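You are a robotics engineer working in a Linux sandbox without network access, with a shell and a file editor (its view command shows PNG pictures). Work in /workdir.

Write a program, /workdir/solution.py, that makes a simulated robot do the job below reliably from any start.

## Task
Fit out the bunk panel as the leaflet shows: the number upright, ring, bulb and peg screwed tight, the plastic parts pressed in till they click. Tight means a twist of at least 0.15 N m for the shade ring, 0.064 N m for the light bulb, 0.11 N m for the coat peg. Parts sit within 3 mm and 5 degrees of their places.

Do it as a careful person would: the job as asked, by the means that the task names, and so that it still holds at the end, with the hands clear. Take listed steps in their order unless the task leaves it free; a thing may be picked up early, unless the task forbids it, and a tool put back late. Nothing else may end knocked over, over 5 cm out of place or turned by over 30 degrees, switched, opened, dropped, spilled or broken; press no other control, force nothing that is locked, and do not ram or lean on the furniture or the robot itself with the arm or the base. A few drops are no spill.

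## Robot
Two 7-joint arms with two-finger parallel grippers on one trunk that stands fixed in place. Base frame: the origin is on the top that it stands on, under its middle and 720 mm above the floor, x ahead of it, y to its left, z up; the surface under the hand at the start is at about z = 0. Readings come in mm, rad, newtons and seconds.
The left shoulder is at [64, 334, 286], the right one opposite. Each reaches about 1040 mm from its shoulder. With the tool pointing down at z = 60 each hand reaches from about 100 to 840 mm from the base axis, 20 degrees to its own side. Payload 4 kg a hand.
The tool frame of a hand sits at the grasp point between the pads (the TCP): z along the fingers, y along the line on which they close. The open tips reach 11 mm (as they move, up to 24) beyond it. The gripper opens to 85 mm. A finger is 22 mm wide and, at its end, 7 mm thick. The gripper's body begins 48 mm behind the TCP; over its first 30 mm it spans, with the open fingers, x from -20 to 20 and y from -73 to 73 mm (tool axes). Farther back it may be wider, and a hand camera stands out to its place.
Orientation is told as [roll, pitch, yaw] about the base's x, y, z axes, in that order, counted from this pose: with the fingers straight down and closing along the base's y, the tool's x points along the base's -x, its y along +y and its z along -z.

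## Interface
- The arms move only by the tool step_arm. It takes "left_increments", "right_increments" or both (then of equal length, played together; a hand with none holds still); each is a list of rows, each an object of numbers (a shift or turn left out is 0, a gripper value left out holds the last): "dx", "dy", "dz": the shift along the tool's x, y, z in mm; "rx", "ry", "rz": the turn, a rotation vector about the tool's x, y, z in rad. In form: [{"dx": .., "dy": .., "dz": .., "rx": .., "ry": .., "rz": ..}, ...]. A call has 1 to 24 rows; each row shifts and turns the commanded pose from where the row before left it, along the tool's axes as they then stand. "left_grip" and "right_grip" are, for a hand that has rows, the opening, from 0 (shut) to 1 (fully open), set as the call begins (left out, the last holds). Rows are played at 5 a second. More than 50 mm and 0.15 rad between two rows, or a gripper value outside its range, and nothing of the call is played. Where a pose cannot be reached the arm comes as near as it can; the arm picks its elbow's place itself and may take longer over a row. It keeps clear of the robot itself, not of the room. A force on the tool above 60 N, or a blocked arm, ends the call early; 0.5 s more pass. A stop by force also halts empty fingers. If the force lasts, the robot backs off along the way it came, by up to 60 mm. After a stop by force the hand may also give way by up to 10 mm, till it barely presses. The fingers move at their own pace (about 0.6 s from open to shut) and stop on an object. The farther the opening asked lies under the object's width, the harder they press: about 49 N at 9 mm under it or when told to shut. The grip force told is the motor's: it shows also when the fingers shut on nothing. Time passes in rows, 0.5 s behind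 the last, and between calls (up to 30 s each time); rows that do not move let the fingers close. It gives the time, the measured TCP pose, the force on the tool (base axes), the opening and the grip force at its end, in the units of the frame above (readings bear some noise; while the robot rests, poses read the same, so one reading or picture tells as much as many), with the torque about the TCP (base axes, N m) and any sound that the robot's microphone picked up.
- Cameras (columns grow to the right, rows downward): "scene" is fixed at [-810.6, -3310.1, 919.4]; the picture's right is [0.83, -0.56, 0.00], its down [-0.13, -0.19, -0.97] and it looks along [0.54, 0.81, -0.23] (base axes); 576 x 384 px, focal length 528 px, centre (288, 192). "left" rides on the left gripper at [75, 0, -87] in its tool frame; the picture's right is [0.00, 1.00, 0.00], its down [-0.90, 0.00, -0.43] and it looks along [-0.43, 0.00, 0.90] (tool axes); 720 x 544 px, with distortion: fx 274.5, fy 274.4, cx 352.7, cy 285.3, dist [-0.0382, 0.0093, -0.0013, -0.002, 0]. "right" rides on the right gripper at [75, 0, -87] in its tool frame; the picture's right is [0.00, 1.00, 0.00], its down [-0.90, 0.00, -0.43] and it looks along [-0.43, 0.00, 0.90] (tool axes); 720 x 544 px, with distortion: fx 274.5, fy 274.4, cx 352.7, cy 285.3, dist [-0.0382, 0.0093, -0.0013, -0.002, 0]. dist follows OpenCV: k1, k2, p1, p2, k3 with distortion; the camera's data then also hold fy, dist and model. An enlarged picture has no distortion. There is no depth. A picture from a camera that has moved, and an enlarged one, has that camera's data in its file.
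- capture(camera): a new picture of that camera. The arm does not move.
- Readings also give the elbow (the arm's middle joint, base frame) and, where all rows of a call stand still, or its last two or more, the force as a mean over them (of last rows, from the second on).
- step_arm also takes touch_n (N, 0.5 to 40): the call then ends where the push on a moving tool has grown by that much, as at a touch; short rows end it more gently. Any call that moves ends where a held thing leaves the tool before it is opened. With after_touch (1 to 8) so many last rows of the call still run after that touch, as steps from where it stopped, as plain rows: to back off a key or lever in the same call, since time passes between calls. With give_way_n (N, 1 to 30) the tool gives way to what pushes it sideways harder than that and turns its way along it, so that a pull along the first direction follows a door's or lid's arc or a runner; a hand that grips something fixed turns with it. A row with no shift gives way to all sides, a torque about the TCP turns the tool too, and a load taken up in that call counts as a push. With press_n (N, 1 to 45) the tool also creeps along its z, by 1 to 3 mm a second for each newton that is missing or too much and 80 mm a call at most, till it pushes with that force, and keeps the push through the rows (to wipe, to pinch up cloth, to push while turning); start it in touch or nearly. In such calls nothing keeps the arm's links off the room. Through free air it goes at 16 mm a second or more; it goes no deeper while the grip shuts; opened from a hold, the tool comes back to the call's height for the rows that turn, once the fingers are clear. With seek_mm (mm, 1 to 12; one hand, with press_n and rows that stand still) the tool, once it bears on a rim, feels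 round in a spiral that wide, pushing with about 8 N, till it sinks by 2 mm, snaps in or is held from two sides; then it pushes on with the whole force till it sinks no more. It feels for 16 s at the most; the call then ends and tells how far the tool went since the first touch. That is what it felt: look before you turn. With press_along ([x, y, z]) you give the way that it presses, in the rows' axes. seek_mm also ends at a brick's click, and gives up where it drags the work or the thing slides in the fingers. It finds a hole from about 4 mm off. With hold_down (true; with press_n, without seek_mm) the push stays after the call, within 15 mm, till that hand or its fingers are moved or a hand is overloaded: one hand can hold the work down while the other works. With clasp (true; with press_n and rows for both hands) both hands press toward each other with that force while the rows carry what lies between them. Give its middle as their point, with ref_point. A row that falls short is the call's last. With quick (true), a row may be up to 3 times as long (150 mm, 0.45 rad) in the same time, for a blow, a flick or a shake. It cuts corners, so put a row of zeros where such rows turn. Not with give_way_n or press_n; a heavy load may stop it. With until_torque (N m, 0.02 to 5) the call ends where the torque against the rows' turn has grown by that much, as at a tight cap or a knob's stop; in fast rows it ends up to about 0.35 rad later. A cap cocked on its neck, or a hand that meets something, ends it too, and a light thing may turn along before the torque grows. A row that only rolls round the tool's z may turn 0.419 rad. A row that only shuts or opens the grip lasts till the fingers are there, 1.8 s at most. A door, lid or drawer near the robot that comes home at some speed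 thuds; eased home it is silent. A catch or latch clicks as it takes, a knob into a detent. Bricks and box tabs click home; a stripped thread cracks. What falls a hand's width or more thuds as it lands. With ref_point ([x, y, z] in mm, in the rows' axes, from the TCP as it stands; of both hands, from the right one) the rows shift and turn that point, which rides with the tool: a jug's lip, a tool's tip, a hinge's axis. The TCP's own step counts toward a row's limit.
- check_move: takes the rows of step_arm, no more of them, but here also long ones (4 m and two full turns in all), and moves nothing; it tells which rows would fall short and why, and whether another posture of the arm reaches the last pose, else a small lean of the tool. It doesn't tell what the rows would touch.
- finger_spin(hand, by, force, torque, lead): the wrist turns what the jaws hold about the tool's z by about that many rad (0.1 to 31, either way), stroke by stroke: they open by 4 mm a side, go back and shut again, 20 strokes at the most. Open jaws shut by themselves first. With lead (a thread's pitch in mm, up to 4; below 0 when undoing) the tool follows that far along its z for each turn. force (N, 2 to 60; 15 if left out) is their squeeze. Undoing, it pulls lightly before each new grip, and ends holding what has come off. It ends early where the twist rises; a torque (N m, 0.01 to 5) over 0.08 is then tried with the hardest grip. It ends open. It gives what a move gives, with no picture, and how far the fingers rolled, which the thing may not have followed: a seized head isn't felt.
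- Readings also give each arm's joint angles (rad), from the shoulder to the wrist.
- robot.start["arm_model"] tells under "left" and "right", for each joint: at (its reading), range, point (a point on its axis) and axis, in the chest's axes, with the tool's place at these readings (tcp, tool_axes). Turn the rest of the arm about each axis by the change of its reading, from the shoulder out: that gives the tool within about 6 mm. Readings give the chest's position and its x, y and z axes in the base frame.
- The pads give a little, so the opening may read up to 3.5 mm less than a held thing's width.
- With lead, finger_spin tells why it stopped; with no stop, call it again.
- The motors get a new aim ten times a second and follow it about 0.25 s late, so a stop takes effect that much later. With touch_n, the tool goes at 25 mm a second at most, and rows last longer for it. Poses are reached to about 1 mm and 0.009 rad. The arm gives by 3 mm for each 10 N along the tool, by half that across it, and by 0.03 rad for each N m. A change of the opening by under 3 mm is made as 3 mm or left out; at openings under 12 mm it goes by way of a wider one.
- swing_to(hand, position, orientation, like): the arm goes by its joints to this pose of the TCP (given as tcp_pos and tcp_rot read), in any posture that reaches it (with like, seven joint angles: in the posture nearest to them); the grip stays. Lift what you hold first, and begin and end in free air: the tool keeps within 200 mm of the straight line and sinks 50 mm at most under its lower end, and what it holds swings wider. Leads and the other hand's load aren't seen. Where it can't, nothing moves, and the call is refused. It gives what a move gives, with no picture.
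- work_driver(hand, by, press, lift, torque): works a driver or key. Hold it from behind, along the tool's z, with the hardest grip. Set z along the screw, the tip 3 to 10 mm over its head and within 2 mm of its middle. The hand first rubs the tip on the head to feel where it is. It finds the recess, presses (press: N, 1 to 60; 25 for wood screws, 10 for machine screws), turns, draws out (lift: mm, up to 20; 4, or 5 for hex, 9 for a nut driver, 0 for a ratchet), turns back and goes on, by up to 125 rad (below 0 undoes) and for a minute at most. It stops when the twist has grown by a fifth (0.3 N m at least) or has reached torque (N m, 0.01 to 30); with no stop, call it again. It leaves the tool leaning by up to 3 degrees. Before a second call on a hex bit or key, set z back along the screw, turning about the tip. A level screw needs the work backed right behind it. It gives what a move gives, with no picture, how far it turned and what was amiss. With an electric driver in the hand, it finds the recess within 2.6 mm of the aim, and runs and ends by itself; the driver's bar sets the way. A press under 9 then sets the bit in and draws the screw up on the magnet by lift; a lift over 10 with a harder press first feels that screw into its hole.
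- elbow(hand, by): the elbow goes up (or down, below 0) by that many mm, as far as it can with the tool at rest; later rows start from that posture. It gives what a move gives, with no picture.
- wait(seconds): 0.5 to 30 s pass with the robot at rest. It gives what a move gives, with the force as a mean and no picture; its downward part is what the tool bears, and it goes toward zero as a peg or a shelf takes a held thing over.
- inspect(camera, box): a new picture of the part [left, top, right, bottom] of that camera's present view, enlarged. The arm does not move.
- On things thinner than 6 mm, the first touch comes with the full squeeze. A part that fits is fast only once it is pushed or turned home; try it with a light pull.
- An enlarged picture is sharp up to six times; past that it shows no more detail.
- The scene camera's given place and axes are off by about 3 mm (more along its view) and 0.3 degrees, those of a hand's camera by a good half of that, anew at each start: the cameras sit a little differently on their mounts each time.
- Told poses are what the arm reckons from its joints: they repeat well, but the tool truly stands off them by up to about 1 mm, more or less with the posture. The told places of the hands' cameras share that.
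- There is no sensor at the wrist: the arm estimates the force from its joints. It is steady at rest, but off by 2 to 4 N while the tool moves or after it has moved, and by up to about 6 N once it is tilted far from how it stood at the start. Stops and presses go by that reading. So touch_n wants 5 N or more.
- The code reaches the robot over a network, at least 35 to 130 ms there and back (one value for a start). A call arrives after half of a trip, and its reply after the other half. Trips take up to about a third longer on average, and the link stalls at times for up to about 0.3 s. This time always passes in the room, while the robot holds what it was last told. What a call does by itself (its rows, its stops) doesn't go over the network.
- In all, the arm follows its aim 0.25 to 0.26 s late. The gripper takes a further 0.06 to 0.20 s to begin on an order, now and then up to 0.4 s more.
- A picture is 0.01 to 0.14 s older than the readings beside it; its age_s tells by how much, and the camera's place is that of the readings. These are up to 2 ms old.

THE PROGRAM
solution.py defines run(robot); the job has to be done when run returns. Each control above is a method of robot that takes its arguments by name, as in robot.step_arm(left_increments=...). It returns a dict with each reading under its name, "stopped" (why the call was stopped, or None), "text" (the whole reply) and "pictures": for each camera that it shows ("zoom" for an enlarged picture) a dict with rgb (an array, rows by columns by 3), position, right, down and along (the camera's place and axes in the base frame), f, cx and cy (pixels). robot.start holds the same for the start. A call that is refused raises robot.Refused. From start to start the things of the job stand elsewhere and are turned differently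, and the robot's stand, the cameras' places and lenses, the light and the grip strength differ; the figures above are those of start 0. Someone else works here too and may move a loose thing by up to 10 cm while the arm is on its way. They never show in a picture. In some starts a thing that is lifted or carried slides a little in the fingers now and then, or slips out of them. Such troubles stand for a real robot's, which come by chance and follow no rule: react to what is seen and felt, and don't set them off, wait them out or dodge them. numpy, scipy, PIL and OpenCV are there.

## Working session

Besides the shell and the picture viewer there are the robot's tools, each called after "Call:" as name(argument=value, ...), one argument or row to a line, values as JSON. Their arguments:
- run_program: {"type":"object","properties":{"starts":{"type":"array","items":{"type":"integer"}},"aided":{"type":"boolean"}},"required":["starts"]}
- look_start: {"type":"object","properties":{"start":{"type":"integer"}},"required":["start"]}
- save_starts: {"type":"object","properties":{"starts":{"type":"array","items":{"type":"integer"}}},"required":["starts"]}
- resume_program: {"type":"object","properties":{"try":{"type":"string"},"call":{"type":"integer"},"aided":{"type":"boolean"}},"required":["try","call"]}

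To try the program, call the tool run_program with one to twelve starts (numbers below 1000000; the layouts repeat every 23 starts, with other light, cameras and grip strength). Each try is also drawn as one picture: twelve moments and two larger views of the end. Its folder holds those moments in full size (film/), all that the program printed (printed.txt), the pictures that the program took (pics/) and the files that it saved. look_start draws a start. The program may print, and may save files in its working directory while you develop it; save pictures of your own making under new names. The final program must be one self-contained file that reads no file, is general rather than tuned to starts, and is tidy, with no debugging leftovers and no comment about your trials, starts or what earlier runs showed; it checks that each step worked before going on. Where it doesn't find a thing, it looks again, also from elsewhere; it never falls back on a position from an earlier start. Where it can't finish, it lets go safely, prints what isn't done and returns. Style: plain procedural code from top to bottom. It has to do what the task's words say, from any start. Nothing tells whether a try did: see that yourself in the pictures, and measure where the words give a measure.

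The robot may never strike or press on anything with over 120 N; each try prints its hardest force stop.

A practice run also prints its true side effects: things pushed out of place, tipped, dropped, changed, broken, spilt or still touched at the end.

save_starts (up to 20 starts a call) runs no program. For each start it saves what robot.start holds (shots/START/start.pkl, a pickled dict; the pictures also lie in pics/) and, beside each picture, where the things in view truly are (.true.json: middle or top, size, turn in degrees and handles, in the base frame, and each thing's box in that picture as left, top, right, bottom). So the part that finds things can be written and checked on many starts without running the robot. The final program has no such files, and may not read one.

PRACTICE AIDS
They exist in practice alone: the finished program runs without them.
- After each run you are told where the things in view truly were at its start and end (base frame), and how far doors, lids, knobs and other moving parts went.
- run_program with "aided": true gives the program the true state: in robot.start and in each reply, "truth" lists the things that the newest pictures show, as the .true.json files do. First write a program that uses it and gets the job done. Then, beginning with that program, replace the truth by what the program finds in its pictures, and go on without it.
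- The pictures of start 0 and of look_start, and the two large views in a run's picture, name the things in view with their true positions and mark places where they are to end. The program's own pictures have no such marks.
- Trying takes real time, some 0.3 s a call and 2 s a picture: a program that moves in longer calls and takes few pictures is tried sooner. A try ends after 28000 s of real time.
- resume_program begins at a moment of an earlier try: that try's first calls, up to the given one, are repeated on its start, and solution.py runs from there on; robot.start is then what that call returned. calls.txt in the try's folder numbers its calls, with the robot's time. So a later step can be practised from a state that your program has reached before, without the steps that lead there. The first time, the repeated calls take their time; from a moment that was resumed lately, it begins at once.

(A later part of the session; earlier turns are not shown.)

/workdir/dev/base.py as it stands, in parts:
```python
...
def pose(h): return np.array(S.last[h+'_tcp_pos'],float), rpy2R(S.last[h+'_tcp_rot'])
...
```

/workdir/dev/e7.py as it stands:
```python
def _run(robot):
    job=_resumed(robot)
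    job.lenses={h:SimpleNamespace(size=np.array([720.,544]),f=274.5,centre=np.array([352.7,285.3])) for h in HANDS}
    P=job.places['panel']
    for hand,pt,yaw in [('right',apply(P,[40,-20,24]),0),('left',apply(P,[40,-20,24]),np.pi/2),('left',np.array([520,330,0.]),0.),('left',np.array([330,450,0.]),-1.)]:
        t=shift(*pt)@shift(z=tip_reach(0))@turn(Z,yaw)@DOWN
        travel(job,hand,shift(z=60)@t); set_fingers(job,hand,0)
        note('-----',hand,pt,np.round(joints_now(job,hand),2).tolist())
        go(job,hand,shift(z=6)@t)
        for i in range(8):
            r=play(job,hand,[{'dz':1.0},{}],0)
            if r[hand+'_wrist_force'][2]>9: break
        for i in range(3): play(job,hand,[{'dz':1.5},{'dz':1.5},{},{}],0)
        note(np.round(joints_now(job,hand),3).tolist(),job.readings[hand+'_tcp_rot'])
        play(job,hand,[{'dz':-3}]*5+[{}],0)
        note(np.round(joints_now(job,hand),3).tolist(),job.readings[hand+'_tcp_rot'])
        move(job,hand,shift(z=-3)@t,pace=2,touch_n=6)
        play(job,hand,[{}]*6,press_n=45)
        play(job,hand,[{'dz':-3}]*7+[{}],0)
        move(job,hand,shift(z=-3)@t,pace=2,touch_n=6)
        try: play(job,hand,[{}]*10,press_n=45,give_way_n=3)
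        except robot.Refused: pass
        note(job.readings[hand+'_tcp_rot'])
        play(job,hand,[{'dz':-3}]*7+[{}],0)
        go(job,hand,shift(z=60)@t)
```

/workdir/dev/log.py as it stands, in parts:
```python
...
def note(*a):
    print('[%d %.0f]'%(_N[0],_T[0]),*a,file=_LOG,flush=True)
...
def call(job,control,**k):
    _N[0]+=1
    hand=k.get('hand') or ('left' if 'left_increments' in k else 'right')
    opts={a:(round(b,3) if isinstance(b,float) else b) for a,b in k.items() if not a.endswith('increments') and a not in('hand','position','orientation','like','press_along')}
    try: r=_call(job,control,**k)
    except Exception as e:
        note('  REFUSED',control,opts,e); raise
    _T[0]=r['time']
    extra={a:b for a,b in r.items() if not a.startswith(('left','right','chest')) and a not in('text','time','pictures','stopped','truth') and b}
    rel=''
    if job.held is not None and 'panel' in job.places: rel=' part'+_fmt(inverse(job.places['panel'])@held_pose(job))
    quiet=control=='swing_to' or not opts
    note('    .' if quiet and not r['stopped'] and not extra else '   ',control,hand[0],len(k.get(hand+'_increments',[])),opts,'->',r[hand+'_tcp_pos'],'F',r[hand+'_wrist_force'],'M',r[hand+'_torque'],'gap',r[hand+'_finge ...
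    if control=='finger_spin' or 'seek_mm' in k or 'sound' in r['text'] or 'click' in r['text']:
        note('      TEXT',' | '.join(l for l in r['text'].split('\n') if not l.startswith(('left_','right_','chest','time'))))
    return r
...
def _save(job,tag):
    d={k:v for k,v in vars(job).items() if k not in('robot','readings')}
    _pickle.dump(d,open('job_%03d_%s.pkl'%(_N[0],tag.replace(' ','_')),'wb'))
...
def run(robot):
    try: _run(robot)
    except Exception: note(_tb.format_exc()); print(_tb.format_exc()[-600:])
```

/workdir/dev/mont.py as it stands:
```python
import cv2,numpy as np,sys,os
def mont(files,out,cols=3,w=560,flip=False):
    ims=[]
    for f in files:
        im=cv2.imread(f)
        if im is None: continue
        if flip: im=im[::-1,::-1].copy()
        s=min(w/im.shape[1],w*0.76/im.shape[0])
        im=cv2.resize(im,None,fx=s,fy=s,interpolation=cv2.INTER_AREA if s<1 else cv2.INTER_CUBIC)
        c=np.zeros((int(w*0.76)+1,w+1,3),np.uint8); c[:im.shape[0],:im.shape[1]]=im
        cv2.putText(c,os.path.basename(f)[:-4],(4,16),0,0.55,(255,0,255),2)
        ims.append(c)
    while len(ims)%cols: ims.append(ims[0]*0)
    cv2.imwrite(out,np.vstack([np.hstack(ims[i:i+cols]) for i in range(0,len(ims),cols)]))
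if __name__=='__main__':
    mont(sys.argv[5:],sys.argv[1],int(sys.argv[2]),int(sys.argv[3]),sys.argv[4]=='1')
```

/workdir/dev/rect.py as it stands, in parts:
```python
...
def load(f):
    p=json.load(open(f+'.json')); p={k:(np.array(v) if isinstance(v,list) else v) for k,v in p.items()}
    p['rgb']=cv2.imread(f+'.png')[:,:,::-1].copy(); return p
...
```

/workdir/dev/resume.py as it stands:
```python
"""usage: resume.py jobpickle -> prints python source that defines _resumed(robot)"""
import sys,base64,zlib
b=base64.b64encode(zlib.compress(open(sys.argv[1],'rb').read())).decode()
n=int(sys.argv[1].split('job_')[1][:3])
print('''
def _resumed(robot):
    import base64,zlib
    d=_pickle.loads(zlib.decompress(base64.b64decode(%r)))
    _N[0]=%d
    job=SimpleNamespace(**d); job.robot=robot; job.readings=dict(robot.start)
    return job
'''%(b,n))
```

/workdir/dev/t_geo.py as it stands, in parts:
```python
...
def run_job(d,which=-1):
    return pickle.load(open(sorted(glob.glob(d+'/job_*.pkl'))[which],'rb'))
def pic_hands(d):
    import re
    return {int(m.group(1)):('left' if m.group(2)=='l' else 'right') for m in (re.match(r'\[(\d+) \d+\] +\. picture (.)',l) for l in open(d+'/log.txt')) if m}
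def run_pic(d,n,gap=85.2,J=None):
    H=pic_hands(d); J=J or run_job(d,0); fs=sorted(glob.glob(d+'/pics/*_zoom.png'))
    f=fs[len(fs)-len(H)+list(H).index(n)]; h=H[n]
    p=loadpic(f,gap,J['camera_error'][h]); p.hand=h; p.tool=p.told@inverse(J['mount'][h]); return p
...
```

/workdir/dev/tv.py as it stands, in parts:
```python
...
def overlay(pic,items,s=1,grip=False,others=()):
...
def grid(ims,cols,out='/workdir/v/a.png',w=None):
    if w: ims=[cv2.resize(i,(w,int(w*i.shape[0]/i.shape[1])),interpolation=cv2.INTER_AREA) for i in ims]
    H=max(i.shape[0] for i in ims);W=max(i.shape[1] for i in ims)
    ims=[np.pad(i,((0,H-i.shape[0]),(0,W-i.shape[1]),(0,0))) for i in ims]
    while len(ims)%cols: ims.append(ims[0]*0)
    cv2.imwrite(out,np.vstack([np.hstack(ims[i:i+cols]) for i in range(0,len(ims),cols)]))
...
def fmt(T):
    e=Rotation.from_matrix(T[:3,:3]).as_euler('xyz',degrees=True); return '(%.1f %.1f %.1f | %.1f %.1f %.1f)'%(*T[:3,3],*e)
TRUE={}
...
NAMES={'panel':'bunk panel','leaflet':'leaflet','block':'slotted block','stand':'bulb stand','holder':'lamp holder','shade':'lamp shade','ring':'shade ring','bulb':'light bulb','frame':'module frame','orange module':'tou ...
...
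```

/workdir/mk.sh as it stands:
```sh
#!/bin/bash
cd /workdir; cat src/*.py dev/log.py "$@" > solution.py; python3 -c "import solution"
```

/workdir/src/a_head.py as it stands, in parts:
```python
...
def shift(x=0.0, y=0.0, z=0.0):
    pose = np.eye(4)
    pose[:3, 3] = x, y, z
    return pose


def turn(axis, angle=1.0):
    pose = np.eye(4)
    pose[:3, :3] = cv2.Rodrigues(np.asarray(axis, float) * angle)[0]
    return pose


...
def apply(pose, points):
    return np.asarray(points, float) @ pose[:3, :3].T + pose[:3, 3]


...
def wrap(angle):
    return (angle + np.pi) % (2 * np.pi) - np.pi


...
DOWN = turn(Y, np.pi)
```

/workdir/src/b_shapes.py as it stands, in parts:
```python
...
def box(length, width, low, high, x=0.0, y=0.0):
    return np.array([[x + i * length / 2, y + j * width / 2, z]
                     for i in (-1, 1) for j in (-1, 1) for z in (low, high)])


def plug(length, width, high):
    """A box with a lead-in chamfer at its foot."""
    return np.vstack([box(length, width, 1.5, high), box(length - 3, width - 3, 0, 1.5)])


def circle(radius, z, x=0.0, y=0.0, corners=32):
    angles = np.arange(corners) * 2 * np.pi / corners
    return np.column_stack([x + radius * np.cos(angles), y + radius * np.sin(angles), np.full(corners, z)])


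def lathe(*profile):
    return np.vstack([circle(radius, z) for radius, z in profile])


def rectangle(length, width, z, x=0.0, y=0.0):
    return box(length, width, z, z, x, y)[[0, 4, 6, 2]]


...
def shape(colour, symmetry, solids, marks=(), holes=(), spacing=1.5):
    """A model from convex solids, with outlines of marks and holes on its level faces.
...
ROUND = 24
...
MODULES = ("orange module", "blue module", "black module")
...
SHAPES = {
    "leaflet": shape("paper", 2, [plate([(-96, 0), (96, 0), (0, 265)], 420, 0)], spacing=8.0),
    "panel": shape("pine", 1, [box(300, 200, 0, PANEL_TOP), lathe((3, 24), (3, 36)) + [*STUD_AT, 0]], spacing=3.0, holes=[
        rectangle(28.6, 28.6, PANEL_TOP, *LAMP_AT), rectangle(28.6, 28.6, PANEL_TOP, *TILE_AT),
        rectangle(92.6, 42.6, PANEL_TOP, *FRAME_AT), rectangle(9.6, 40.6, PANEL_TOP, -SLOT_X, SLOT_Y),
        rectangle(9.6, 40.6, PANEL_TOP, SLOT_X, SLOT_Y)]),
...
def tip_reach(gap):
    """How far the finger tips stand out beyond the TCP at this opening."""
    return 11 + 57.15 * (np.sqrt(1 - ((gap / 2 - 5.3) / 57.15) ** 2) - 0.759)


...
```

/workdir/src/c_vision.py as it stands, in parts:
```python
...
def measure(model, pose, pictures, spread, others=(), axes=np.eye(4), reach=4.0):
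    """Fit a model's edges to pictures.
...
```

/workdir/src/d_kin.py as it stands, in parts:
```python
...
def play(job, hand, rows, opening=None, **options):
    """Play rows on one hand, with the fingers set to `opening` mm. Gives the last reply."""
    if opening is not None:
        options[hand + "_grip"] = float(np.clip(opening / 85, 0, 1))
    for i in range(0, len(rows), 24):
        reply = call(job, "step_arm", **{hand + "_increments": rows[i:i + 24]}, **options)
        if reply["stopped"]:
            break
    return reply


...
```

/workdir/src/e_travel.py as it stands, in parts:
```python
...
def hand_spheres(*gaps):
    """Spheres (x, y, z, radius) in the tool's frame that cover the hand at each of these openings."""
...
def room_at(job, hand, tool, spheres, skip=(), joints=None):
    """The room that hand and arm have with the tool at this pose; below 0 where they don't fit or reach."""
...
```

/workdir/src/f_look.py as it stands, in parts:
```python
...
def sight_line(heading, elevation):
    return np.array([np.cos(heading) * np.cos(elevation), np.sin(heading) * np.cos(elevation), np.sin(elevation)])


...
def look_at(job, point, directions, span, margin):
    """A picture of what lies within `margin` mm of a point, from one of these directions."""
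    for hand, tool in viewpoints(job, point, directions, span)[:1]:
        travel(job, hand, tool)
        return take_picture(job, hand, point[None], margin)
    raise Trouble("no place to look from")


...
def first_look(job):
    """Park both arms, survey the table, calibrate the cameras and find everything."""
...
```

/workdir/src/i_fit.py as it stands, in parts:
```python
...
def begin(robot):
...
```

```bash
cd /workdir; python3 - <<'EOF'
s=open('dev/e7.py').read()
s=s.replace("t=shift(*pt)@shift(z=tip_reach(0))@turn(Z,yaw)@DOWN","t=next(t for t in (shift(*pt)@shift(z=tip_reach(0))@turn(Z,yaw+k)@DOWN for k in range(6)) if room_at(job,hand,shift(z=20)@t,hand_spheres(0))>10)")
open('dev/e7.py','w').write(s)
s=open('dev/log.py').read()
s=s.replace("print(_tb.format_exc()[-600:])","print(_tb.format_exc().strip().split('\\n')[-1])")
s=s.replace("rel,r['stopped'] or '',extra or '')","rel,(r['stopped'] or '')[:100].replace('the force on the tool changed by as much as was asked','touch').split(';')[0],{a:b for a,b in extra.items() if not a.startswith('stopped')} or '')")
open('dev/log.py','w').write(s)
EOF
./mk.sh /tmp/r.py dev/e7.py
```

```text
(no output)
```

Call:
resume_program(
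  try="009_start0",
  call=40,
)

```text
start 0: the program ran to its end; ended at 171 s after 48 calls; force stops 0; side effects: none; picture: runs/011_start0/film.png
truly, at the start (base frame, mm): bunk panel middle [343.0, -208.0, 18.0], turned -92.0 degrees; lamp shade middle [547.0, -604.0, 7.0], turned 98.0 degrees; shelf bracket middle [131.0, 159.0, 40.0], turned -71.0 degrees; shelf bracket middle [157.0, 83.0, 40.0], turned -71.0 degrees; phone ledge middle [239.0, 122.0, 38.0], turned -71.0 degrees; lamp holder middle [499.0, -502.0, 24.0], turned -171.0 degrees; shade ring middle [298.0, 297.0, 11.0], turned -37.0 degrees; light bulb middle [55.0, -154.0, 18.0], turned -164.0 degrees; module frame middle [295.0, -553.0, 9.0], turned -3.0 degrees; touch switch module middle [329.0, -698.0, 12.0], turned -82.0 degrees; wide port module middle [406.0, -665.0, 12.0], turned -70.0 degrees; slim port module middle [159.0, -398.0, 12.0], turned -115.0 degrees; cover plate middle [130.0, -550.0, 6.0], turned 103.0 degrees; bed number tile middle [301.0, -415.0, 12.0], turned -104.0 degrees; coat peg middle [447.0, 141.0, 14.0], turned -174.0 degrees; bulb stand middle [375.0, -407.0, 11.0], turned -90.0 degrees
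truly, at the end (base frame, mm): bunk panel middle [343.0, -208.0, 18.0], turned -92.0 degrees; lamp shade middle [547.0, -604.0, 7.0], turned 98.0 degrees; shelf bracket middle [131.0, 159.0, 40.0], turned -71.0 degrees; shelf bracket middle [157.0, 83.0, 40.0], turned -71.0 degrees; phone ledge middle [239.0, 122.0, 38.0], turned -71.0 degrees; lamp holder middle [499.0, -502.0, 24.0], turned -171.0 degrees; shade ring middle [298.0, 297.0, 11.0], turned -37.0 degrees; light bulb middle [55.0, -154.0, 18.0], turned -164.0 degrees; module frame middle [295.0, -553.0, 9.0], turned -3.0 degrees; touch switch module middle [329.0, -698.0, 12.0], turned -82.0 degrees; wide port module middle [406.0, -665.0, 12.0], turned -70.0 degrees; slim port module middle [159.0, -398.0, 12.0], turned -115.0 degrees; cover plate middle [130.0, -550.0, 6.0], turned 103.0 degrees; bed number tile middle [301.0, -415.0, 12.0], turned -104.0 degrees; coat peg middle [447.0, 141.0, 14.0], turned -174.0 degrees; bulb stand middle [375.0, -407.0, 11.0], turned -90.0 degrees
<run_path>.Trouble: the left arm did not get there (None)
```

```bash
cd /workdir; grep -v '^\[[0-9 ]*\]     \.' runs/011_start0/log.txt | cut -c1-200 | sed 's/step_arm//; s/gap 0.0 4[0-9.]*//; s/{.\(left\|right\)_grip.: 0.0}//'
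```

```text
[42 99]      r 3  -> [321.5, -247.7, 108.3] F [1.6, 0.4, -0.4] M [-0.14, 0.34, 0.0] gap 0.0 39.4   
[42 99] ----- right [ 321.47613625 -247.94046177   24.        ] [0.36, 0.28, 0.07, 2.34, -0.04, 0.52, -2.4]
[44 101]      r 2  -> [321.3, -247.6, 53.8] F [1.3, 0.5, -1.1] M [-0.16, 0.19, -0.05] gap 0.0 39.7   
[45 102]      r 2  -> [321.1, -247.7, 52.8] F [-0.5, 0.9, -1.0] M [-0.2, -0.11, -0.02] gap 0.0 39.6   
[46 103]      r 2  -> [321.0, -247.8, 51.9] F [-1.1, 1.0, 0.4] M [-0.23, -0.16, -0.05] gap 0.0 38.8   
[47 104]      r 2  -> [321.1, -247.7, 50.7] F [-1.4, 1.2, 0.3] M [-0.18, -0.19, -0.04] gap 0.0 38.8   
[48 105]      r 2  -> [321.0, -247.6, 49.6] F [0.0, 0.3, -0.6] M [-0.05, -0.02, -0.01] gap 0.0 39.0   
[49 106]      r 2  -> [321.0, -247.5, 48.5] F [0.3, 0.1, 0.9] M [-0.08, 0.07, -0.01] gap 0.0 39.3   
[50 107]      r 2  -> [320.9, -247.6, 47.9] F [1.0, 1.7, 1.1] M [-0.29, 0.16, -0.01] gap 0.0 38.7   
[51 108]      r 2  -> [321.0, -247.6, 47.9] F [0.6, 1.0, 8.9] M [-0.26, 0.22, 0.01] gap 0.0 39.3   
[52 110]      r 4  -> [321.0, -247.6, 47.8] F [-0.6, 0.3, 12.9] M [-0.16, 0.13, 0.03] gap 0.0 39.0   
[53 111]      r 4  -> [321.0, -247.6, 47.8] F [-1.6, -0.2, 21.3] M [-0.17, 0.18, 0.05] gap 0.0 38.5   
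[54 112]      r 4  -> [321.0, -247.6, 47.7] F [-2.8, -0.5, 29.9] M [-0.19, 0.21, 0.05] gap 0.0 39.2   
[54 112] [0.33, 0.473, 0.044, 2.403, -0.087, 0.271, -2.347] [0.004, 0.0, 1.002]
[55 114]      r 6  -> [321.6, -247.9, 52.5] F [1.0, -0.9, -1.1] M [0.13, 0.11, -0.08] gap 0.0 39.4   
[55 114] [0.332, 0.456, 0.047, 2.396, -0.087, 0.293, -2.344] [0.005, 0.0, 1.002]
[56 116]      r 4 {'touch_n': 6} -> [321.0, -247.7, 48.0] F [0.5, 1.1, 0.1] M [-0.22, 0.07, -0.05] gap 0.0 39.0  stopped in row 4 (right hand): touch 
[57 118]      r 6 {'press_n': 45} -> [321.2, -247.6, 47.8] F [-4.8, -0.7, 45.3] M [-0.4, 0.32, -0.05] gap 0.0 38.6   
[58 120]      r 8  -> [321.3, -247.6, 53.3] F [1.3, 0.1, -2.7] M [-0.14, 0.23, -0.11] gap 0.0 39.0   
[59 121]      r 4 {'touch_n': 6} -> [321.5, -247.6, 47.8] F [-0.3, 0.2, 2.7] M [-0.21, 0.07, -0.09] gap 0.0 39.1  stopped in row 4 (right hand): touch 
[60 124]      r 10 {'press_n': 45, 'give_way_n': 3} -> [321.9, -247.6, 47.6] F [-3.2, -1.4, 44.3] M [0.11, 0.25, -0.09] gap 0.0 38.6   
[60 124] [0.009, 0.005, 0.997]
[61 126]      r 8  -> [320.1, -248.7, 52.3] F [0.6, 0.6, -1.7] M [-0.11, 0.16, -0.11] gap 0.0 39.5   
[68 143]      l 3  -> [321.5, -248.6, 108.1] F [1.5, -1.1, 1.0] M [0.15, 0.18, -0.02] gap 0.0 39.3   
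[68 143] ----- left [ 321.47613625 -247.94046177   24.        ] [1.13, 0.95, -0.04, 1.0, 0.03, 1.2, 0.42]
[70 145]      l 2  -> [321.8, -247.7, 53.9] F [1.3, -0.7, 1.4] M [0.01, 0.13, 0.02] gap 0.0 39.5   
[71 146]      l 2  -> [321.7, -247.9, 52.8] F [1.7, -1.4, 0.8] M [0.12, 0.21, 0.07] gap 0.0 38.8   
[72 147]      l 2  -> [321.7, -247.5, 51.7] F [1.5, -1.6, 1.5] M [0.22, -0.03, 0.06] gap 0.0 38.7   
[73 148]      l 2  -> [321.7, -247.6, 50.4] F [1.7, -0.8, 1.9] M [0.11, 0.15, 0.11] gap 0.0 39.3   
[74 149]      l 2  -> [321.8, -247.7, 49.4] F [1.5, -1.4, 2.1] M [0.23, 0.04, 0.1] gap 0.0 38.7   
[75 150]      l 2  -> [321.7, -247.6, 48.5] F [0.7, 0.6, 1.5] M [0.03, -0.11, 0.21] gap 0.0 39.5   
[76 150]      l 2  -> [321.8, -247.8, 48.0] F [1.5, 0.1, 2.1] M [0.07, 0.06, 0.16] gap 0.0 38.9   
[77 152]      l 2  -> [321.8, -247.9, 48.0] F [0.0, 1.6, 5.1] M [0.05, -0.07, 0.16] gap 0.0 39.0   
[78 154]      l 4  -> [321.9, -247.8, 47.7] F [-1.1, 3.8, 9.6] M [0.08, -0.05, 0.15] gap 0.0 39.1   
[79 155]      l 4  -> [321.9, -247.8, 47.7] F [-1.9, 5.8, 14.3] M [0.15, -0.01, 0.14] gap 0.0 38.5   
[80 156]      l 4  -> [322.0, -247.8, 47.7] F [-2.9, 7.8, 18.9] M [0.17, -0.01, 0.17] gap 0.0 39.3   
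[80 156] [1.127, 1.021, -0.038, 1.045, 0.038, 1.079, 0.408] [0.0, -0.002, 1.567]
[81 159]      l 6  -> [321.6, -247.4, 52.9] F [0.0, 0.7, -0.1] M [-0.12, -0.25, -0.19] gap 0.0 38.9   
[81 159] [1.127, 1.014, -0.038, 1.04, 0.04, 1.091, 0.407] [0.0, -0.005, 1.567]
[82 160]      l 4 {'touch_n': 6} -> [321.4, -248.3, 47.8] F [2.2, 0.1, 3.6] M [0.4, 0.21, -0.06] gap 0.0 39.0   
[83 162]      l 6 {'press_n': 45} -> [321.4, -248.3, 47.6] F [-6.1, 16.8, 44.2] M [0.94, 0.42, -0.04] gap 0.0 38.9   
[84 164]      l 8  -> [320.9, -247.6, 47.9] F [-1.7, 6.1, 15.4] M [0.55, 0.25, -0.09] gap 0.0 38.7   
[85 166]      l 2 {'touch_n': 6} -> [320.0, -247.3, 47.7] F [2.3, -0.5, 2.0] M [0.16, 0.14, -0.04] gap 0.0 38.1  stopped in row 2 (left hand): touch 
[86 168]      l 10 {'press_n': 45, 'give_way_n': 3} -> [319.8, -247.7, 47.5] F [-0.8, 2.1, 44.2] M [0.56, -0.12, 0.05] gap 0.0 39.2   
[86 168] [-0.007, 0.002, 1.574]
[87 170]      l 8  -> [319.3, -245.8, 47.8] F [3.3, -8.3, 14.3] M [0.13, -0.27, 0.04] gap 0.0 38.8   
[88 171] Traceback (most recent call last):
  File "solution.py", line 1580, in run
    try: _run(robot)
         ~~~~^^^^^^^
  File "solution.py", line 1614, in _run
    go(job,hand,shift(z=60)@t)
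    ~~^^^^^^^^^^^^^^^^^^^^^^^^
  File "solution.py", line 809, in go
    raise Trouble(f"the {hand} arm did not get there ({stopped})")
<run_path>.Trouble: the left arm did not get there (None)
```

```bash
cd /workdir
cat dev/t_fit.py | head -40; cat runs/005_start0/shade_0_tcp.json; python3 dev/mont.py v/a.png 3 600 0 runs/005_start0/shade_{0,1,own}.png runs/005_start0/holder_{0,1}.png runs/005_start0/ring_{0,1}.png runs/005_start0/peg_{0,1}.png
```

```text
exec(open('/workdir/dev/tv.py').read())
R='/workdir/runs/004_start0/'
ims=[]
def lying(m,x,y,yaw,axis,ang):
    T=turn(Z,np.radians(yaw))@turn(axis,np.radians(ang)); c=apply(T,m.middle); return shift(x-c[0],y-c[1],-apply(T,m.corners)[:,2].min())@T
sp=np.array([4,4,1.5,.01,.01,.1])
mod=shape('blue',[np.vstack([box(24,32,1.5,28.5),box(21,29,0,30)])])
for f,k in(('blue_t','blue module'),('orange_t','orange module')):
    p=loadpic(R+f); t=TRUE[0][NAMES[k]]; res=[]
    for yaw in range(0,180,15):
        T,a=measure(mod,lying(mod,*t['centre'][:2],yaw,Y,90),[p],sp); res.append((a,yaw,T))
    res.sort(key=lambda r:-r[0]); print(k,[(round(a,2),y) for a,y,T in res[:6]],apply(res[0][2],mod.middle).round(1))
    ims.append(overlay(p,[(mod,res[0][2])]))
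peg=shape('brown',[lathe((11,0),(11,14),(8.3,23)),lathe((8.3,23),(15,27),(15,37),(12,40))])
for f in('peg_s2','peg_t'):
    p=loadpic(R+f); t=TRUE[0][NAMES['peg']]; res=[]
    for yaw in range(0,360,15):
        T,a=measure(peg,lying(peg,*t['centre'][:2],yaw,Y,81.6),[p],sp*[1,1,1,3,3,1]); res.append((a,yaw,T))
    res.sort(key=lambda r:-r[0]); print([(round(a,2),y) for a,y,T in res[:6]],apply(res[0][2],peg.middle).round(1),res[0][2][2,2])
    ims.append(overlay(p,[(peg,res[0][2])]))
GL=[(22.5*np.cos(a),53.5+22.5*np.sin(a)) for a in np.radians(np.arange(-45,89,12))]
bulb=shape('white',[lathe((3.5,0),(6.8,3),(6.8,20)),lathe((8.3,20),(17,40)),lathe(*GL)],spacing=3.)
p=loadpic(R+'bulb_t'); t=TRUE[0][NAMES['bulb']]; res=[]
for yaw in range(0,360,15):
    T,a=measure(bulb,lying(bulb,*t['centre'][:2],yaw,Y,71),[p],sp*[1,1,1,2,2,1]); res.append((a,yaw,T))
res.sort(key=lambda r:-r[0]); print([(round(a,2),y) for a,y,T in res[:6]],apply(res[0][2],bulb.middle).round(1),res[0][2][2,2])
ims.append(overlay(p,[(bulb,res[0][2])]))
sh=shape('green',[lathe((27.3,0),(29.2,13))])
p=loadpic(R+'shade_t'); T,a=measure(sh,P(547,-604,0),[p],sp); print(a,fmt(T)); ims.append(overlay(p,[(sh,T)]))
grid(ims,3,w=620)
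[[381.2, -190.7, 218.4], [[-0.006796260882018235, -0.9999769050599452, -1.3592539887427937e-05], [-0.9999749051068016, 0.006796274474562658, -0.001999952476817617], [0.0019999986666669333, 0.0, -0.9999980000006667]]]
```

View /workdir/v/a.png

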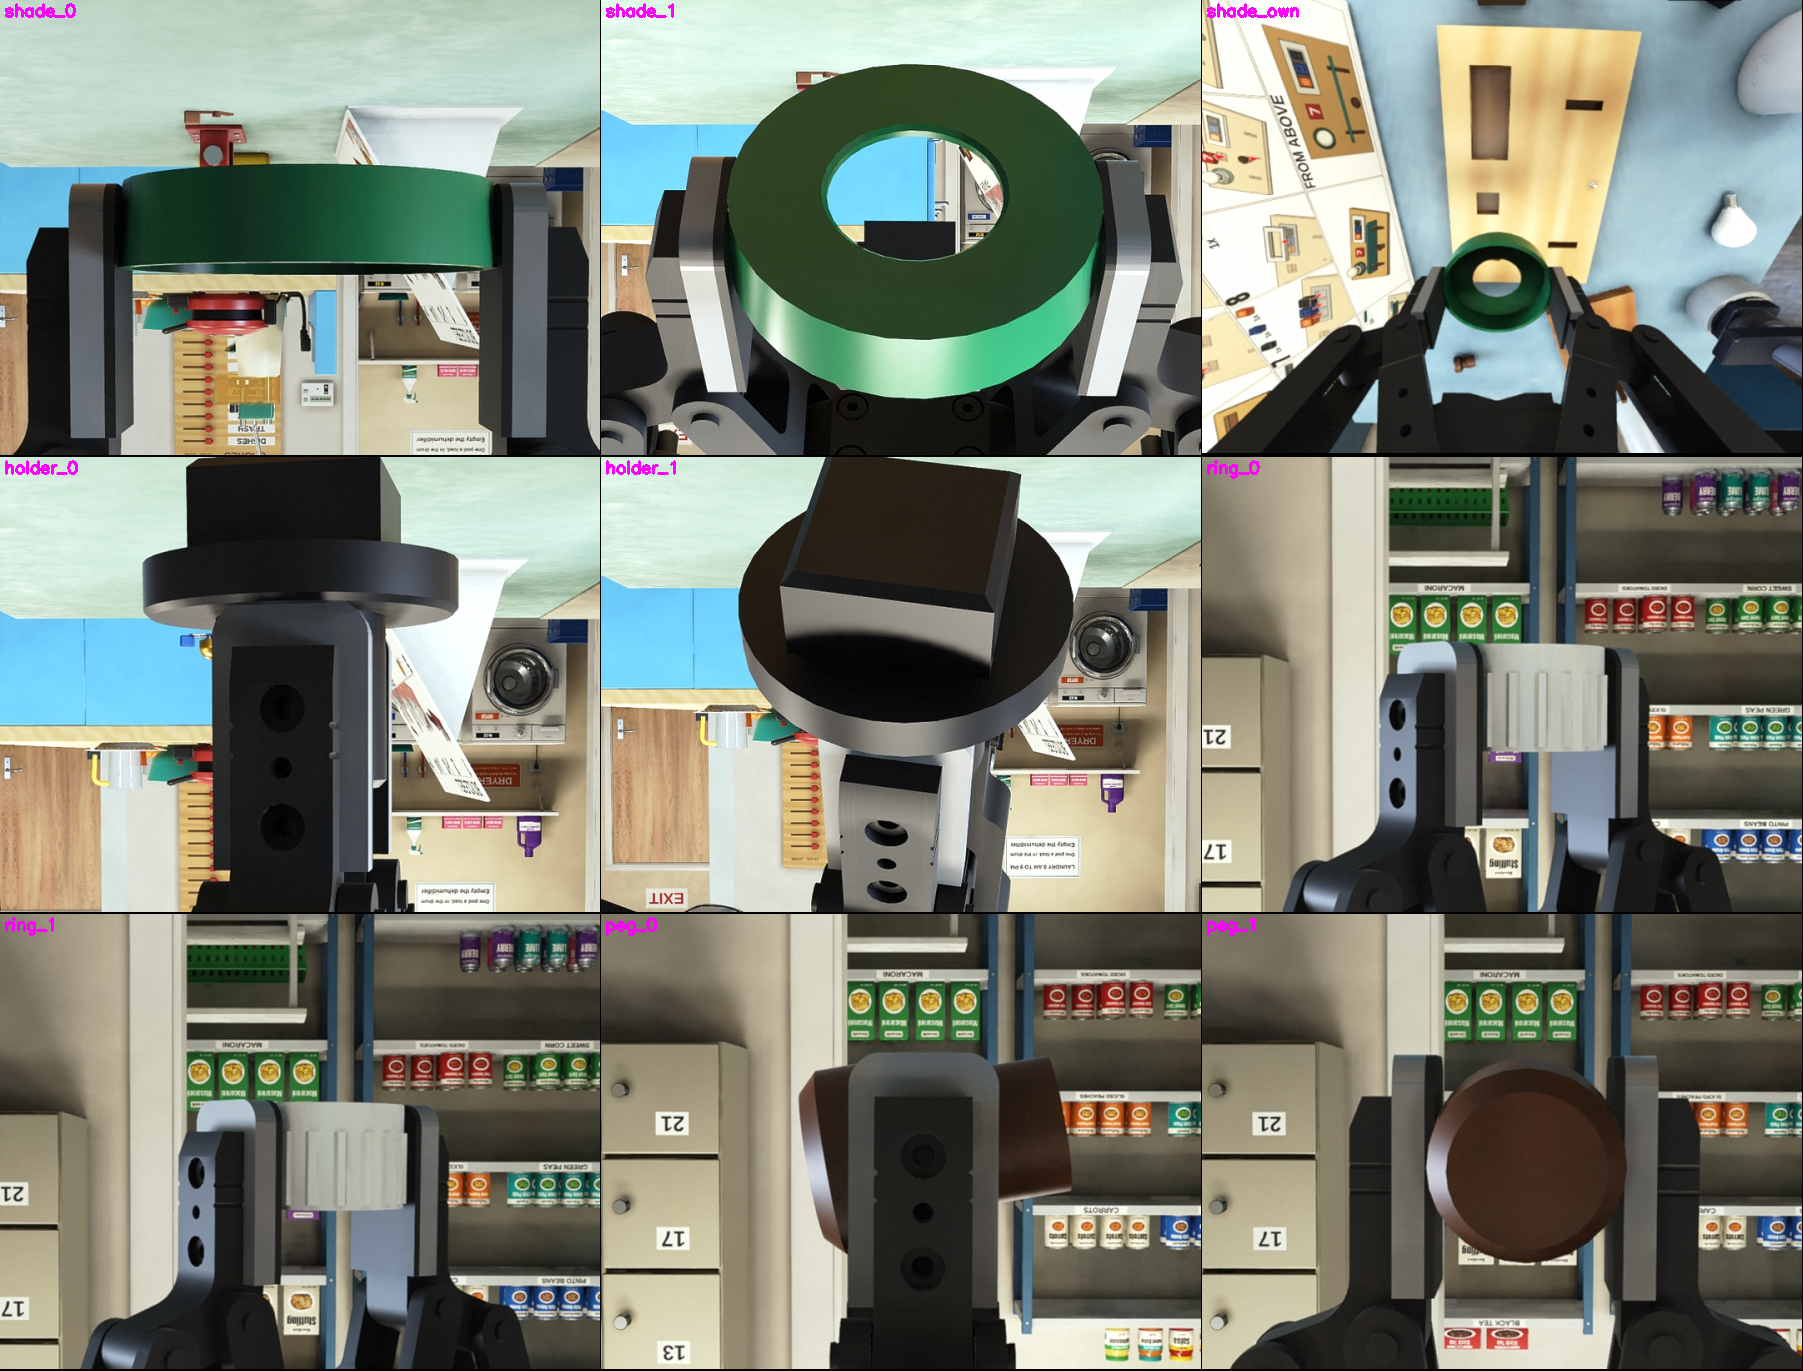

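```bash
cd /workdir; cat > dev/e8.py <<'EOF'
def _run(robot):
    job=begin(robot); first_look(job); out={}
    for name in ['holder','shade','ring','bulb','frame','orange module','blue module','black module','cover','peg','tile','stand','left bracket','ledge']:
        if name not in job.places: continue
        m=SHAPES[name]; c=apply(job.places[name],m.middle); used=[]
        for k in range(3):
            try:
                hs=[h for h in np.arange(12)*np.pi/6 if all(abs(wrap(h-u))>1.4 for u in used)]
                dirs=[Z]+[sight_line(h,1.3) for h in hs[::3]] if k==0 else [sight_line(h,e) for e in (0.7,0.85) for h in hs]
                p=look_at(job,c,dirs,215 if name!='ledge' else 260,m.radius+8)
                if k: used.append(np.arctan2(*(p.pose[:2,3]-c[:2])[::-1]))
                out.setdefault(name,[]).append(p.n)
            except Trouble as e: note(name,e)
    _save(job,'end'); _pickle.dump(out,open('looks.pkl','wb'))
EOF
./mk.sh dev/e8.py
```

```text
(no output)
```

Call:
run_program(
  starts=[13,7],
)

```text
start 13: the program ran to its end; ended at 405 s after 173 calls; force stops 0; side effects: none; picture: runs/012_start13/film.png
truly, at the start (base frame, mm): bunk panel middle [317.0, -202.0, 18.0], turned -91.0 degrees; lamp shade middle [225.0, -422.0, 7.0], turned -150.0 degrees; shelf bracket middle [210.0, 189.0, 40.0], turned -121.0 degrees; shelf bracket middle [170.0, 120.0, 40.0], turned -121.0 degrees; lamp holder middle [406.0, -501.0, 24.0], turned 44.0 degrees; shade ring middle [341.0, 300.0, 11.0], turned 80.0 degrees; light bulb middle [394.0, -412.0, 42.0], turned -104.0 degrees; module frame middle [104.0, -447.0, 9.0], turned -164.0 degrees; touch switch module middle [489.0, -562.0, 12.0], turned 5.0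 degrees; slim port module middle [22.0, -533.0, 12.0], turned 156.0 degrees; cover plate middle [399.0, -689.0, 6.0], turned -171.0 degrees; bed number tile middle [212.0, -677.0, 12.0], turned 176.0 degrees; coat peg middle [412.0, 190.0, 14.0], turned -38.0 degrees; leaflet middle [559.0, -171.0, 133.0], turned -97.0 degrees; bulb stand middle [394.0, -412.0, 11.0], turned -104.0 degrees
truly, at the end (base frame, mm): bunk panel middle [317.0, -202.0, 18.0], turned -91.0 degrees; lamp shade middle [225.0, -422.0, 7.0], turned -150.0 degrees; shelf bracket middle [210.0, 189.0, 40.0], turned -121.0 degrees; shelf bracket middle [170.0, 120.0, 40.0], turned -121.0 degrees; phone ledge middle [252.0, 83.0, 38.0], turned -121.0 degrees; lamp holder middle [406.0, -501.0, 24.0], turned 44.0 degrees; shade ring middle [341.0, 300.0, 11.0], turned 80.0 degrees; light bulb middle [394.0, -412.0, 42.0], turned -104.0 degrees; module frame middle [104.0, -447.0, 9.0], turned -164.0 degrees; touch switch module middle [489.0, -562.0, 12.0], turned 5.0 degrees; slim port module middle [22.0, -533.0, 12.0], turned 156.0 degrees; cover plate middle [399.0, -689.0, 6.0], turned -171.0 degrees; bed number tile middle [212.0, -677.0, 12.0], turned 176.0 degrees; coat peg middle [412.0, 190.0, 14.0], turned -38.0 degrees; slotted block middle [209.0, 108.0, 9.0], turned -121.0 degrees; leaflet middle [559.0, -171.0, 133.0], turned -97.0 degrees

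start 7: the program ran to its end; ended at 363 s after 163 calls; force stops 0; side effects: none; picture: runs/012_start7/film.png
truly, at the start (base frame, mm): bunk panel middle [301.0, 207.0, 18.0], turned -92.0 degrees; lamp shade middle [515.0, -152.0, 7.0], turned -146.0 degrees; shelf bracket middle [231.0, 577.0, 40.0], turned -89.0 degrees; shelf bracket middle [233.0, 497.0, 40.0], turned -89.0 degrees; phone ledge middle [323.0, 509.0, 38.0], turned -89.0 degrees; lamp holder middle [426.0, -284.0, 24.0], turned -116.0 degrees; shade ring middle [81.0, 569.0, 11.0], turned 166.0 degrees; light bulb middle [124.0, 118.0, 18.0], turned -13.0 degrees; module frame middle [13.0, -146.0, 9.0], turned -80.0 degrees; touch switch module middle [157.0, 15.0, 12.0], turned -93.0 degrees; slim port module middle [136.0, -236.0, 12.0], turned -120.0 degrees; cover plate middle [268.0, -91.0, 6.0], turned 58.0 degrees; bed number tile middle [265.0, -193.0, 12.0], turned -75.0 degrees; coat peg middle [404.0, 517.0, 14.0], turned -155.0 degrees; bulb stand middle [375.0, -7.0, 11.0], turned -90.0 degrees; slotted block middle [273.0, 508.0, 9.0], turned -89.0 degrees
truly, at the end (base frame, mm): bunk panel middle [301.0, 207.0, 18.0], turned -92.0 degrees; lamp shade middle [515.0, -152.0, 7.0], turned -146.0 degrees; shelf bracket middle [231.0, 577.0, 40.0], turned -89.0 degrees; shelf bracket middle [233.0, 497.0, 40.0], turned -89.0 degrees; phone ledge middle [323.0, 509.0, 38.0], turned -89.0 degrees; lamp holder middle [426.0, -284.0, 24.0], turned -116.0 degrees; shade ring middle [81.0, 569.0, 11.0], turned 166.0 degrees; light bulb middle [124.0, 118.0, 18.0], turned -13.0 degrees; module frame middle [13.0, -146.0, 9.0], turned -80.0 degrees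; touch switch module middle [157.0, 15.0, 12.0], turned -93.0 degrees; wide port module middle [84.0, -11.0, 12.0], turned 85.0 degrees; slim port module middle [136.0, -236.0, 12.0], turned -120.0 degrees; cover plate middle [268.0, -91.0, 6.0], turned 58.0 degrees; bed number tile middle [265.0, -193.0, 12.0], turned -75.0 degrees; coat peg middle [404.0, 517.0, 14.0], turned -155.0 degrees; slotted block middle [273.0, 508.0, 9.0], turned -89.0 degrees
```

```bash
cd /workdir; grep -h "TROUBLE\|Trouble\|no place\|missing" runs/012*/log.txt | cut -c1-200; cat > dev/t_par.py <<'EOF'
__name__='x'; exec(open('/workdir/dev/t_geo.py').read())
RUNS=['runs/012_start13','runs/012_start7']
def pics_of(name):
    out=[]
    for d in RUNS:
        J=run_job(d); L=pickle.load(open(d+'/looks.pkl','rb'))
        for k in ([name] if name!='module' else MODULES):
            ps=[run_pic(d,n,J=J) for n in L.get(k,[])]
            if ps: out.append([J['places'][k],ps,[(SHAPES[o],T) for o,T in J['places'].items() if o!=k]])
    return out
def settle(m,T,level=0): return shift(z=level-apply(T,m.corners)[:,2].min())@T
M={
'shade':(lambda a,b,h,t,i,f:shape('green',ROUND,[lathe((a,0),(b,13))],holes=[circle(h,t),circle(i,13)]),[27.3,29.3,14,2,27.3,0]),
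'ring':(lambda a,b,h,t:shape('white',ROUND,[lathe((a,0),(b,t))],holes=[circle(h,t)]),[17.5,18.2,13.3,22]),
'holder':(lambda r,z1,z2,c,n,c2,m,p:shape('black',4,[plug(p,p,z1),lathe((r,z1),(r,z2-c),(r-c,z2)),lathe((n,z2),(n,48-c2),(n-c2,48))],marks=[circle(m,48)]),[24,14,22,1,13,1.2,9,28]),
'frame':(lambda l,w,z,a,b,p:shape('grey',2,[plug(92,42,z),box(l,w,z,17)],spacing=2.0,holes=[rectangle(a,b,17,i*p) for i in(-1,0,1)]),[108,54,14,24.6,32.6,29]),
'cover':(lambda l,w,h,a,b:shape('white',2,[box(l,w,0,h)],holes=[rectangle(a,b,h)],spacing=2.0),[114,58,12,83.5,33.5]),
'tile':(lambda w,z,h,c,p:shape('red',4,[plug(p,p,z),np.vstack([box(w,w,z,h-c),box(w-2*c,w-2*c,z,h)])]),[36,12,23,.5,28]),
'module':(lambda a,b,h,c,c2:shape('blue',2,[np.vstack([box(a,b,c,h-c2),box(a-2*c,b-2*c,0,5),box(a-2*c2,b-2*c2,5,h)])]),[24,32,30,1.5,1.5]),
'peg':(lambda r,z1,n,z2,R,z3,z4,t:shape('brown',ROUND,[lathe((r,0),(r,z1),(n,z2)),lathe((n,z2),(R,z3),(R,z4),(t,40))]),[11,14,8.3,23,15,27,37,12]),
'bulb':(lambda t,z0,s,z1,n,r,z2,R,zc:shape('white',ROUND,[lathe((t,0),(s,z0),(s,z1)),lathe((n,z1),(r,z2)),lathe(*[(R*np.cos(a),zc+R*np.sin(a)) for a in np.radians(np.arange(-78,79,13))],(.5,zc+R))],spacing=3.),[3.5,3,6.6,20.5,8.3,17.7,42,22.5,53.5]),
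'stand':(lambda w,h,a:shape('pine',4,[box(w,w,0,h)],holes=[rectangle(a,a,h)]),[48,22,15.4]),
}
SP=np.array([1.5,1.5,.4,.004,.004,.02])
for name in sys.argv[1:]:
    f,x=M[name]; x=np.array(x,float); sets=pics_of(name); m=f(*x); items=[]
    for T,ps,o in sets:
        lev=4 if name=='bulb' and T[2,2]>.9 else 0
        gs=[settle(m,T@turn(Z,y),lev) for y in (np.radians(np.arange(0,90,8)) if name=='holder' else [0])]
        if name=='module': gs=[shift(*apply(T,m.middle)[:2])@turn(Z,y)@SHAPES['blue module'].rests[1] for y in np.radians(np.arange(0,360,15))]
        T,a=max((measure(m,g,ps,SP*[2,2,1,1,1,3],o) for g in gs),key=lambda e:e[1]); print(name,fmt(T),'%.2f'%a)
        for p in ps: items.append((measure(m,T,[p],SP,o,reach=2)[0],p,o))
    def obj(x):
        m=f(*x); return np.mean([measure(m,T,[p],SP*.5,o,reach=1.)[1] for T,p,o in items])
    best=obj(x); b0=best
    for st in (.6,.3,.3,.12):
        for i in range(len(x)):
            for s in (1,-1):
                k=0
                while k<4:
                    y=x.copy(); y[i]+=s*st; v=obj(y)
                    if v<=best+.0007: break
                    x,best=y,v; k+=1
                if k: break
    print(name,'%.3f -> %.3f'%(b0,best),x,flush=True); m=f(*x)
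    grid([overlay(p,[(m,measure(m,T,[p],SP,o,reach=1.)[0])],others=o)[60:-60,110:-110] for T,p,o in items[:6]],6,'/workdir/v/p_%s.png'%name,w=310)
EOF
export OMP_NUM_THREADS=1; (timeout 560 python3 dev/t_par.py shade ring holder frame cover > /tmp/p1 2>&1 & timeout 560 python3 dev/t_par.py tile peg bulb stand module > /tmp/p2 2>&1; wait); cat /tmp/p1 /tmp/p2
```

```text
{'left': '(-0.9 -1.0 -0.6 | -0.2 -0.2 0.1)', 'right': '(-0.3 0.5 0.2 | 0.0 -0.1 0.2)'} missing [] cpu 30.4
[153 360] stand no place to look from
[153 360] stand no place to look from
[153 360] stand no place to look from
{'left': '(-0.3 -1.3 -0.7 | 0.0 0.1 0.1)', 'right': '(-1.7 -1.3 2.9 | 0.0 -0.2 0.0)'} missing [] cpu 34.8
[98 238] blue module no place to look from
shade (224.0 -421.8 0.4 | 0.0 -0.1 -13.3) 0.40
shade (515.1 -152.7 0.5 | 0.2 0.3 16.7) 0.56
shade 0.708 -> 0.909 [28.32 29.42 13.4   2.   27.3   0.  ]
ring (341.2 300.1 0.3 | -0.2 0.0 31.4) 0.56
ring (81.0 568.8 0.6 | 0.0 0.2 15.3) 0.60
ring 0.652 -> 0.857 [18.7  18.62 13.3  21.82]
holder (404.5 -499.6 0.2 | 0.0 0.0 121.2) 0.46
holder (426.6 -284.9 1.2 | -0.0 0.0 63.9) 0.73
holder 0.831 -> 0.831 [24.  14.  22.   1.  13.   1.2  9.  28. ]
frame (102.7 -444.5 0.2 | 0.2 0.3 -164.1) 0.43
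frame (13.7 -145.7 0.1 | 0.4 -0.1 -79.6) 0.74
frame 0.779 -> 0.810 [107.7   53.82  14.3   24.6   32.6   29.  ]
cover (399.1 -689.0 0.8 | -0.2 0.0 8.9) 0.42
cover (268.5 -90.9 0.0 | 0.0 0.0 -122.0) 0.69
cover 0.834 -> 0.893 [114.    58.    10.92  83.62  33.68]
tile (210.5 -675.5 0.7 | 0.0 0.1 -3.9) 0.42
tile (264.8 -193.7 0.6 | -0.2 0.1 15.2) 0.60
tile 0.731 -> 0.848 [35.4  12.72 22.7  -0.1  28.  ]
peg (428.0 178.0 10.6 | -0.0 81.1 141.6) 0.69
peg (386.4 508.1 10.7 | 0.0 81.3 24.8) 0.69
peg 0.824 -> 0.843 [11.   13.7   8.3  22.7  15.   26.88 36.88 12.18]
bulb (392.3 -411.6 4.4 | 0.1 -0.0 -0.2) 0.37
bulb (123.7 81.9 6.0 | -0.0 71.1 88.3) 0.66
bulb 0.827 -> 0.886 [ 2.96  3.3   6.72 20.8   8.3  18.3  41.88 22.62 53.5 ]
stand (375.6 -7.8 1.0 | -0.0 0.0 -0.2) 0.65
stand 0.904 -> 0.924 [48.12 21.7  15.28]
module (476.2 -550.6 11.6 | -170.8 89.8 139.9) 0.35
module (98.6 -212.8 12.2 | 114.5 89.8 10.8) 0.58
module (6.9 -523.6 12.3 | -142.3 89.8 178.1) 0.45
module (155.7 -0.1 12.1 | -10.2 90.0 75.3) 0.85
module (87.8 -25.4 12.3 | -3.8 89.8 97.4) 0.71
module (130.7 -221.5 11.8 | 37.0 89.9 -32.8) 0.70
module 0.778 -> 0.778 [24.  32.  30.   1.5  1.5]
```

```bash
cd /workdir; python3 -c "
import cv2,numpy as np
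ims=[cv2.imread('v/p_%s.png'%n) for n in 'shade ring holder frame cover tile peg bulb'.split()]
W=max(i.shape[1] for i in ims); cv2.imwrite('v/a.png',np.vstack([np.pad(i,((0,0),(0,W-i.shape[1]),(0,0))) for i in ims[:4]])); cv2.imwrite('v/b.png',np.vstack([np.pad(i,((0,0),(0,W-i.shape[1]),(0,0))) for i in ims[4:]]))"
cat > dev/t_err.py <<'EOF'
__name__='x'; exec(open('/workdir/dev/t_geo.py').read())
for d,s in(('runs/012_start13',13),('runs/012_start7',7)):
    J=run_job(d); L=pickle.load(open(d+'/looks.pkl','rb')); print(list(pic_hands(d).items())[:11])
    for k in ('holder','shade','ring','frame','cover','tile'):
        m=SHAPES[k]; o=[(SHAPES[a],T) for a,T in J['places'].items() if a!=k]; out=''
        for n in L[k]:
            p=run_pic(d,n,J=J); T=J['places'][k]; T=shift(z=-T[2,3])@T
            T,a=measure(m,T,[p],np.array([3,3,.1,.003,.003,.03]),o,reach=5)
            c=p.pose[:3,3]-T[:3,3]
            out+=' | %s h%4.0f e%2.0f roll%4.0f %s %.2f'%(p.hand[0],np.degrees(np.arctan2(c[1],c[0])),np.degrees(np.arctan2(c[2],np.hypot(*c[:2]))),np.degrees(np.arctan2(*p.tool[[1,0],0])),(T[:2,3]-TRUE[s][NAMES[k]]['centre'][:2]).round(1),a)
        print(k[:5],out)
EOF
OMP_NUM_THREADS=1 python3 dev/t_err.py
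```

```text
[(9, 'left'), (12, 'left'), (15, 'left'), (18, 'right'), (21, 'right'), (24, 'right'), (28, 'left'), (31, 'left'), (38, 'right'), (40, 'right'), (42, 'right')]
holde  | r h -76 e90 roll-120 [-1.5  1.4] 0.79 | r h  92 e44 roll  90 [ 0.4 -1.6] 0.66 | r h-149 e44 roll 168 [0.4 3.7] 0.85
shade  | r h -89 e74 roll 151 [-1.4  2.3] 0.76 | r h   1 e41 roll  42 [-2.5  0.3] 0.54 | r h  90 e41 roll 160 [-0.1 -0.5] 0.55
ring  | l h  -5 e89 roll -60 [-0.2  0.7] 0.64 | l h  -0 e42 roll -70 [0.1 0.3] 0.71 | l h  90 e43 roll-180 [0.1 0. ] 0.72
frame  | r h -90 e75 roll-180 [-1.4  2.6] 0.79 | r h   1 e42 roll -42 [-3.7  0.1] 0.84 | r h -90 e42 roll-132 [-1.9  3.9] 0.86
cover  | r h 130 e89 roll  30 [-1.1  1. ] 0.71 | r h  61 e41 roll  60 [ 0.2 -0.9] 0.75 | r h-150 e41 roll -80 [0.3 2.9] 0.72
tile  | r h   2 e75 roll -90 [-1.6  1.2] 0.61 | r h  31 e42 roll -39 [-2.3 -1.3] 0.57 | r h-180 e42 roll 138 [1.2 2.6] 0.64
[(9, 'left'), (12, 'left'), (15, 'left'), (18, 'right'), (21, 'right'), (24, 'right'), (27, 'left'), (30, 'left'), (35, 'right'), (38, 'right'), (40, 'right')]
holde  | r h  -0 e75 roll-119 [-0.3 -0.8] 0.78 | r h  60 e44 roll  -9 [-0.2 -2.2] 0.62 | r h -29 e44 roll -30 [-0.3 -0.4] 0.71
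shade  | r h  -0 e75 roll  90 [ 0.2 -0.9] 0.64 | r h  90 e41 roll  48 [ 0.5 -0.8] 0.55 | r h -60 e41 roll-102 [ 0.  -0.7] 0.54
ring  | l h  -0 e76 roll 119 [ 0.1 -0.2] 0.65 | l h   0 e42 roll  42 [-0.5 -0.2] 0.65 | l h  90 e42 roll  90 [-0.  -0.9] 0.68
frame  | l h   1 e76 roll 149 [0.7 0.2] 0.80 | l h  -1 e41 roll -70 [0.3 0.3] 0.80
cover  | l h  -2 e74 roll -31 [0.7 0.4] 0.75 | l h  29 e41 roll -12 [0.7 0.6] 0.78 | r h -59 e41 roll-102 [0.3 0.2] 0.88
tile  | r h   1 e75 roll  61 [-0.7 -0.8] 0.73 | r h   0 e42 roll  42 [-1.1 -0.8] 0.64 | r h  90 e43 roll 132 [ 0.4 -2.5] 0.67
```

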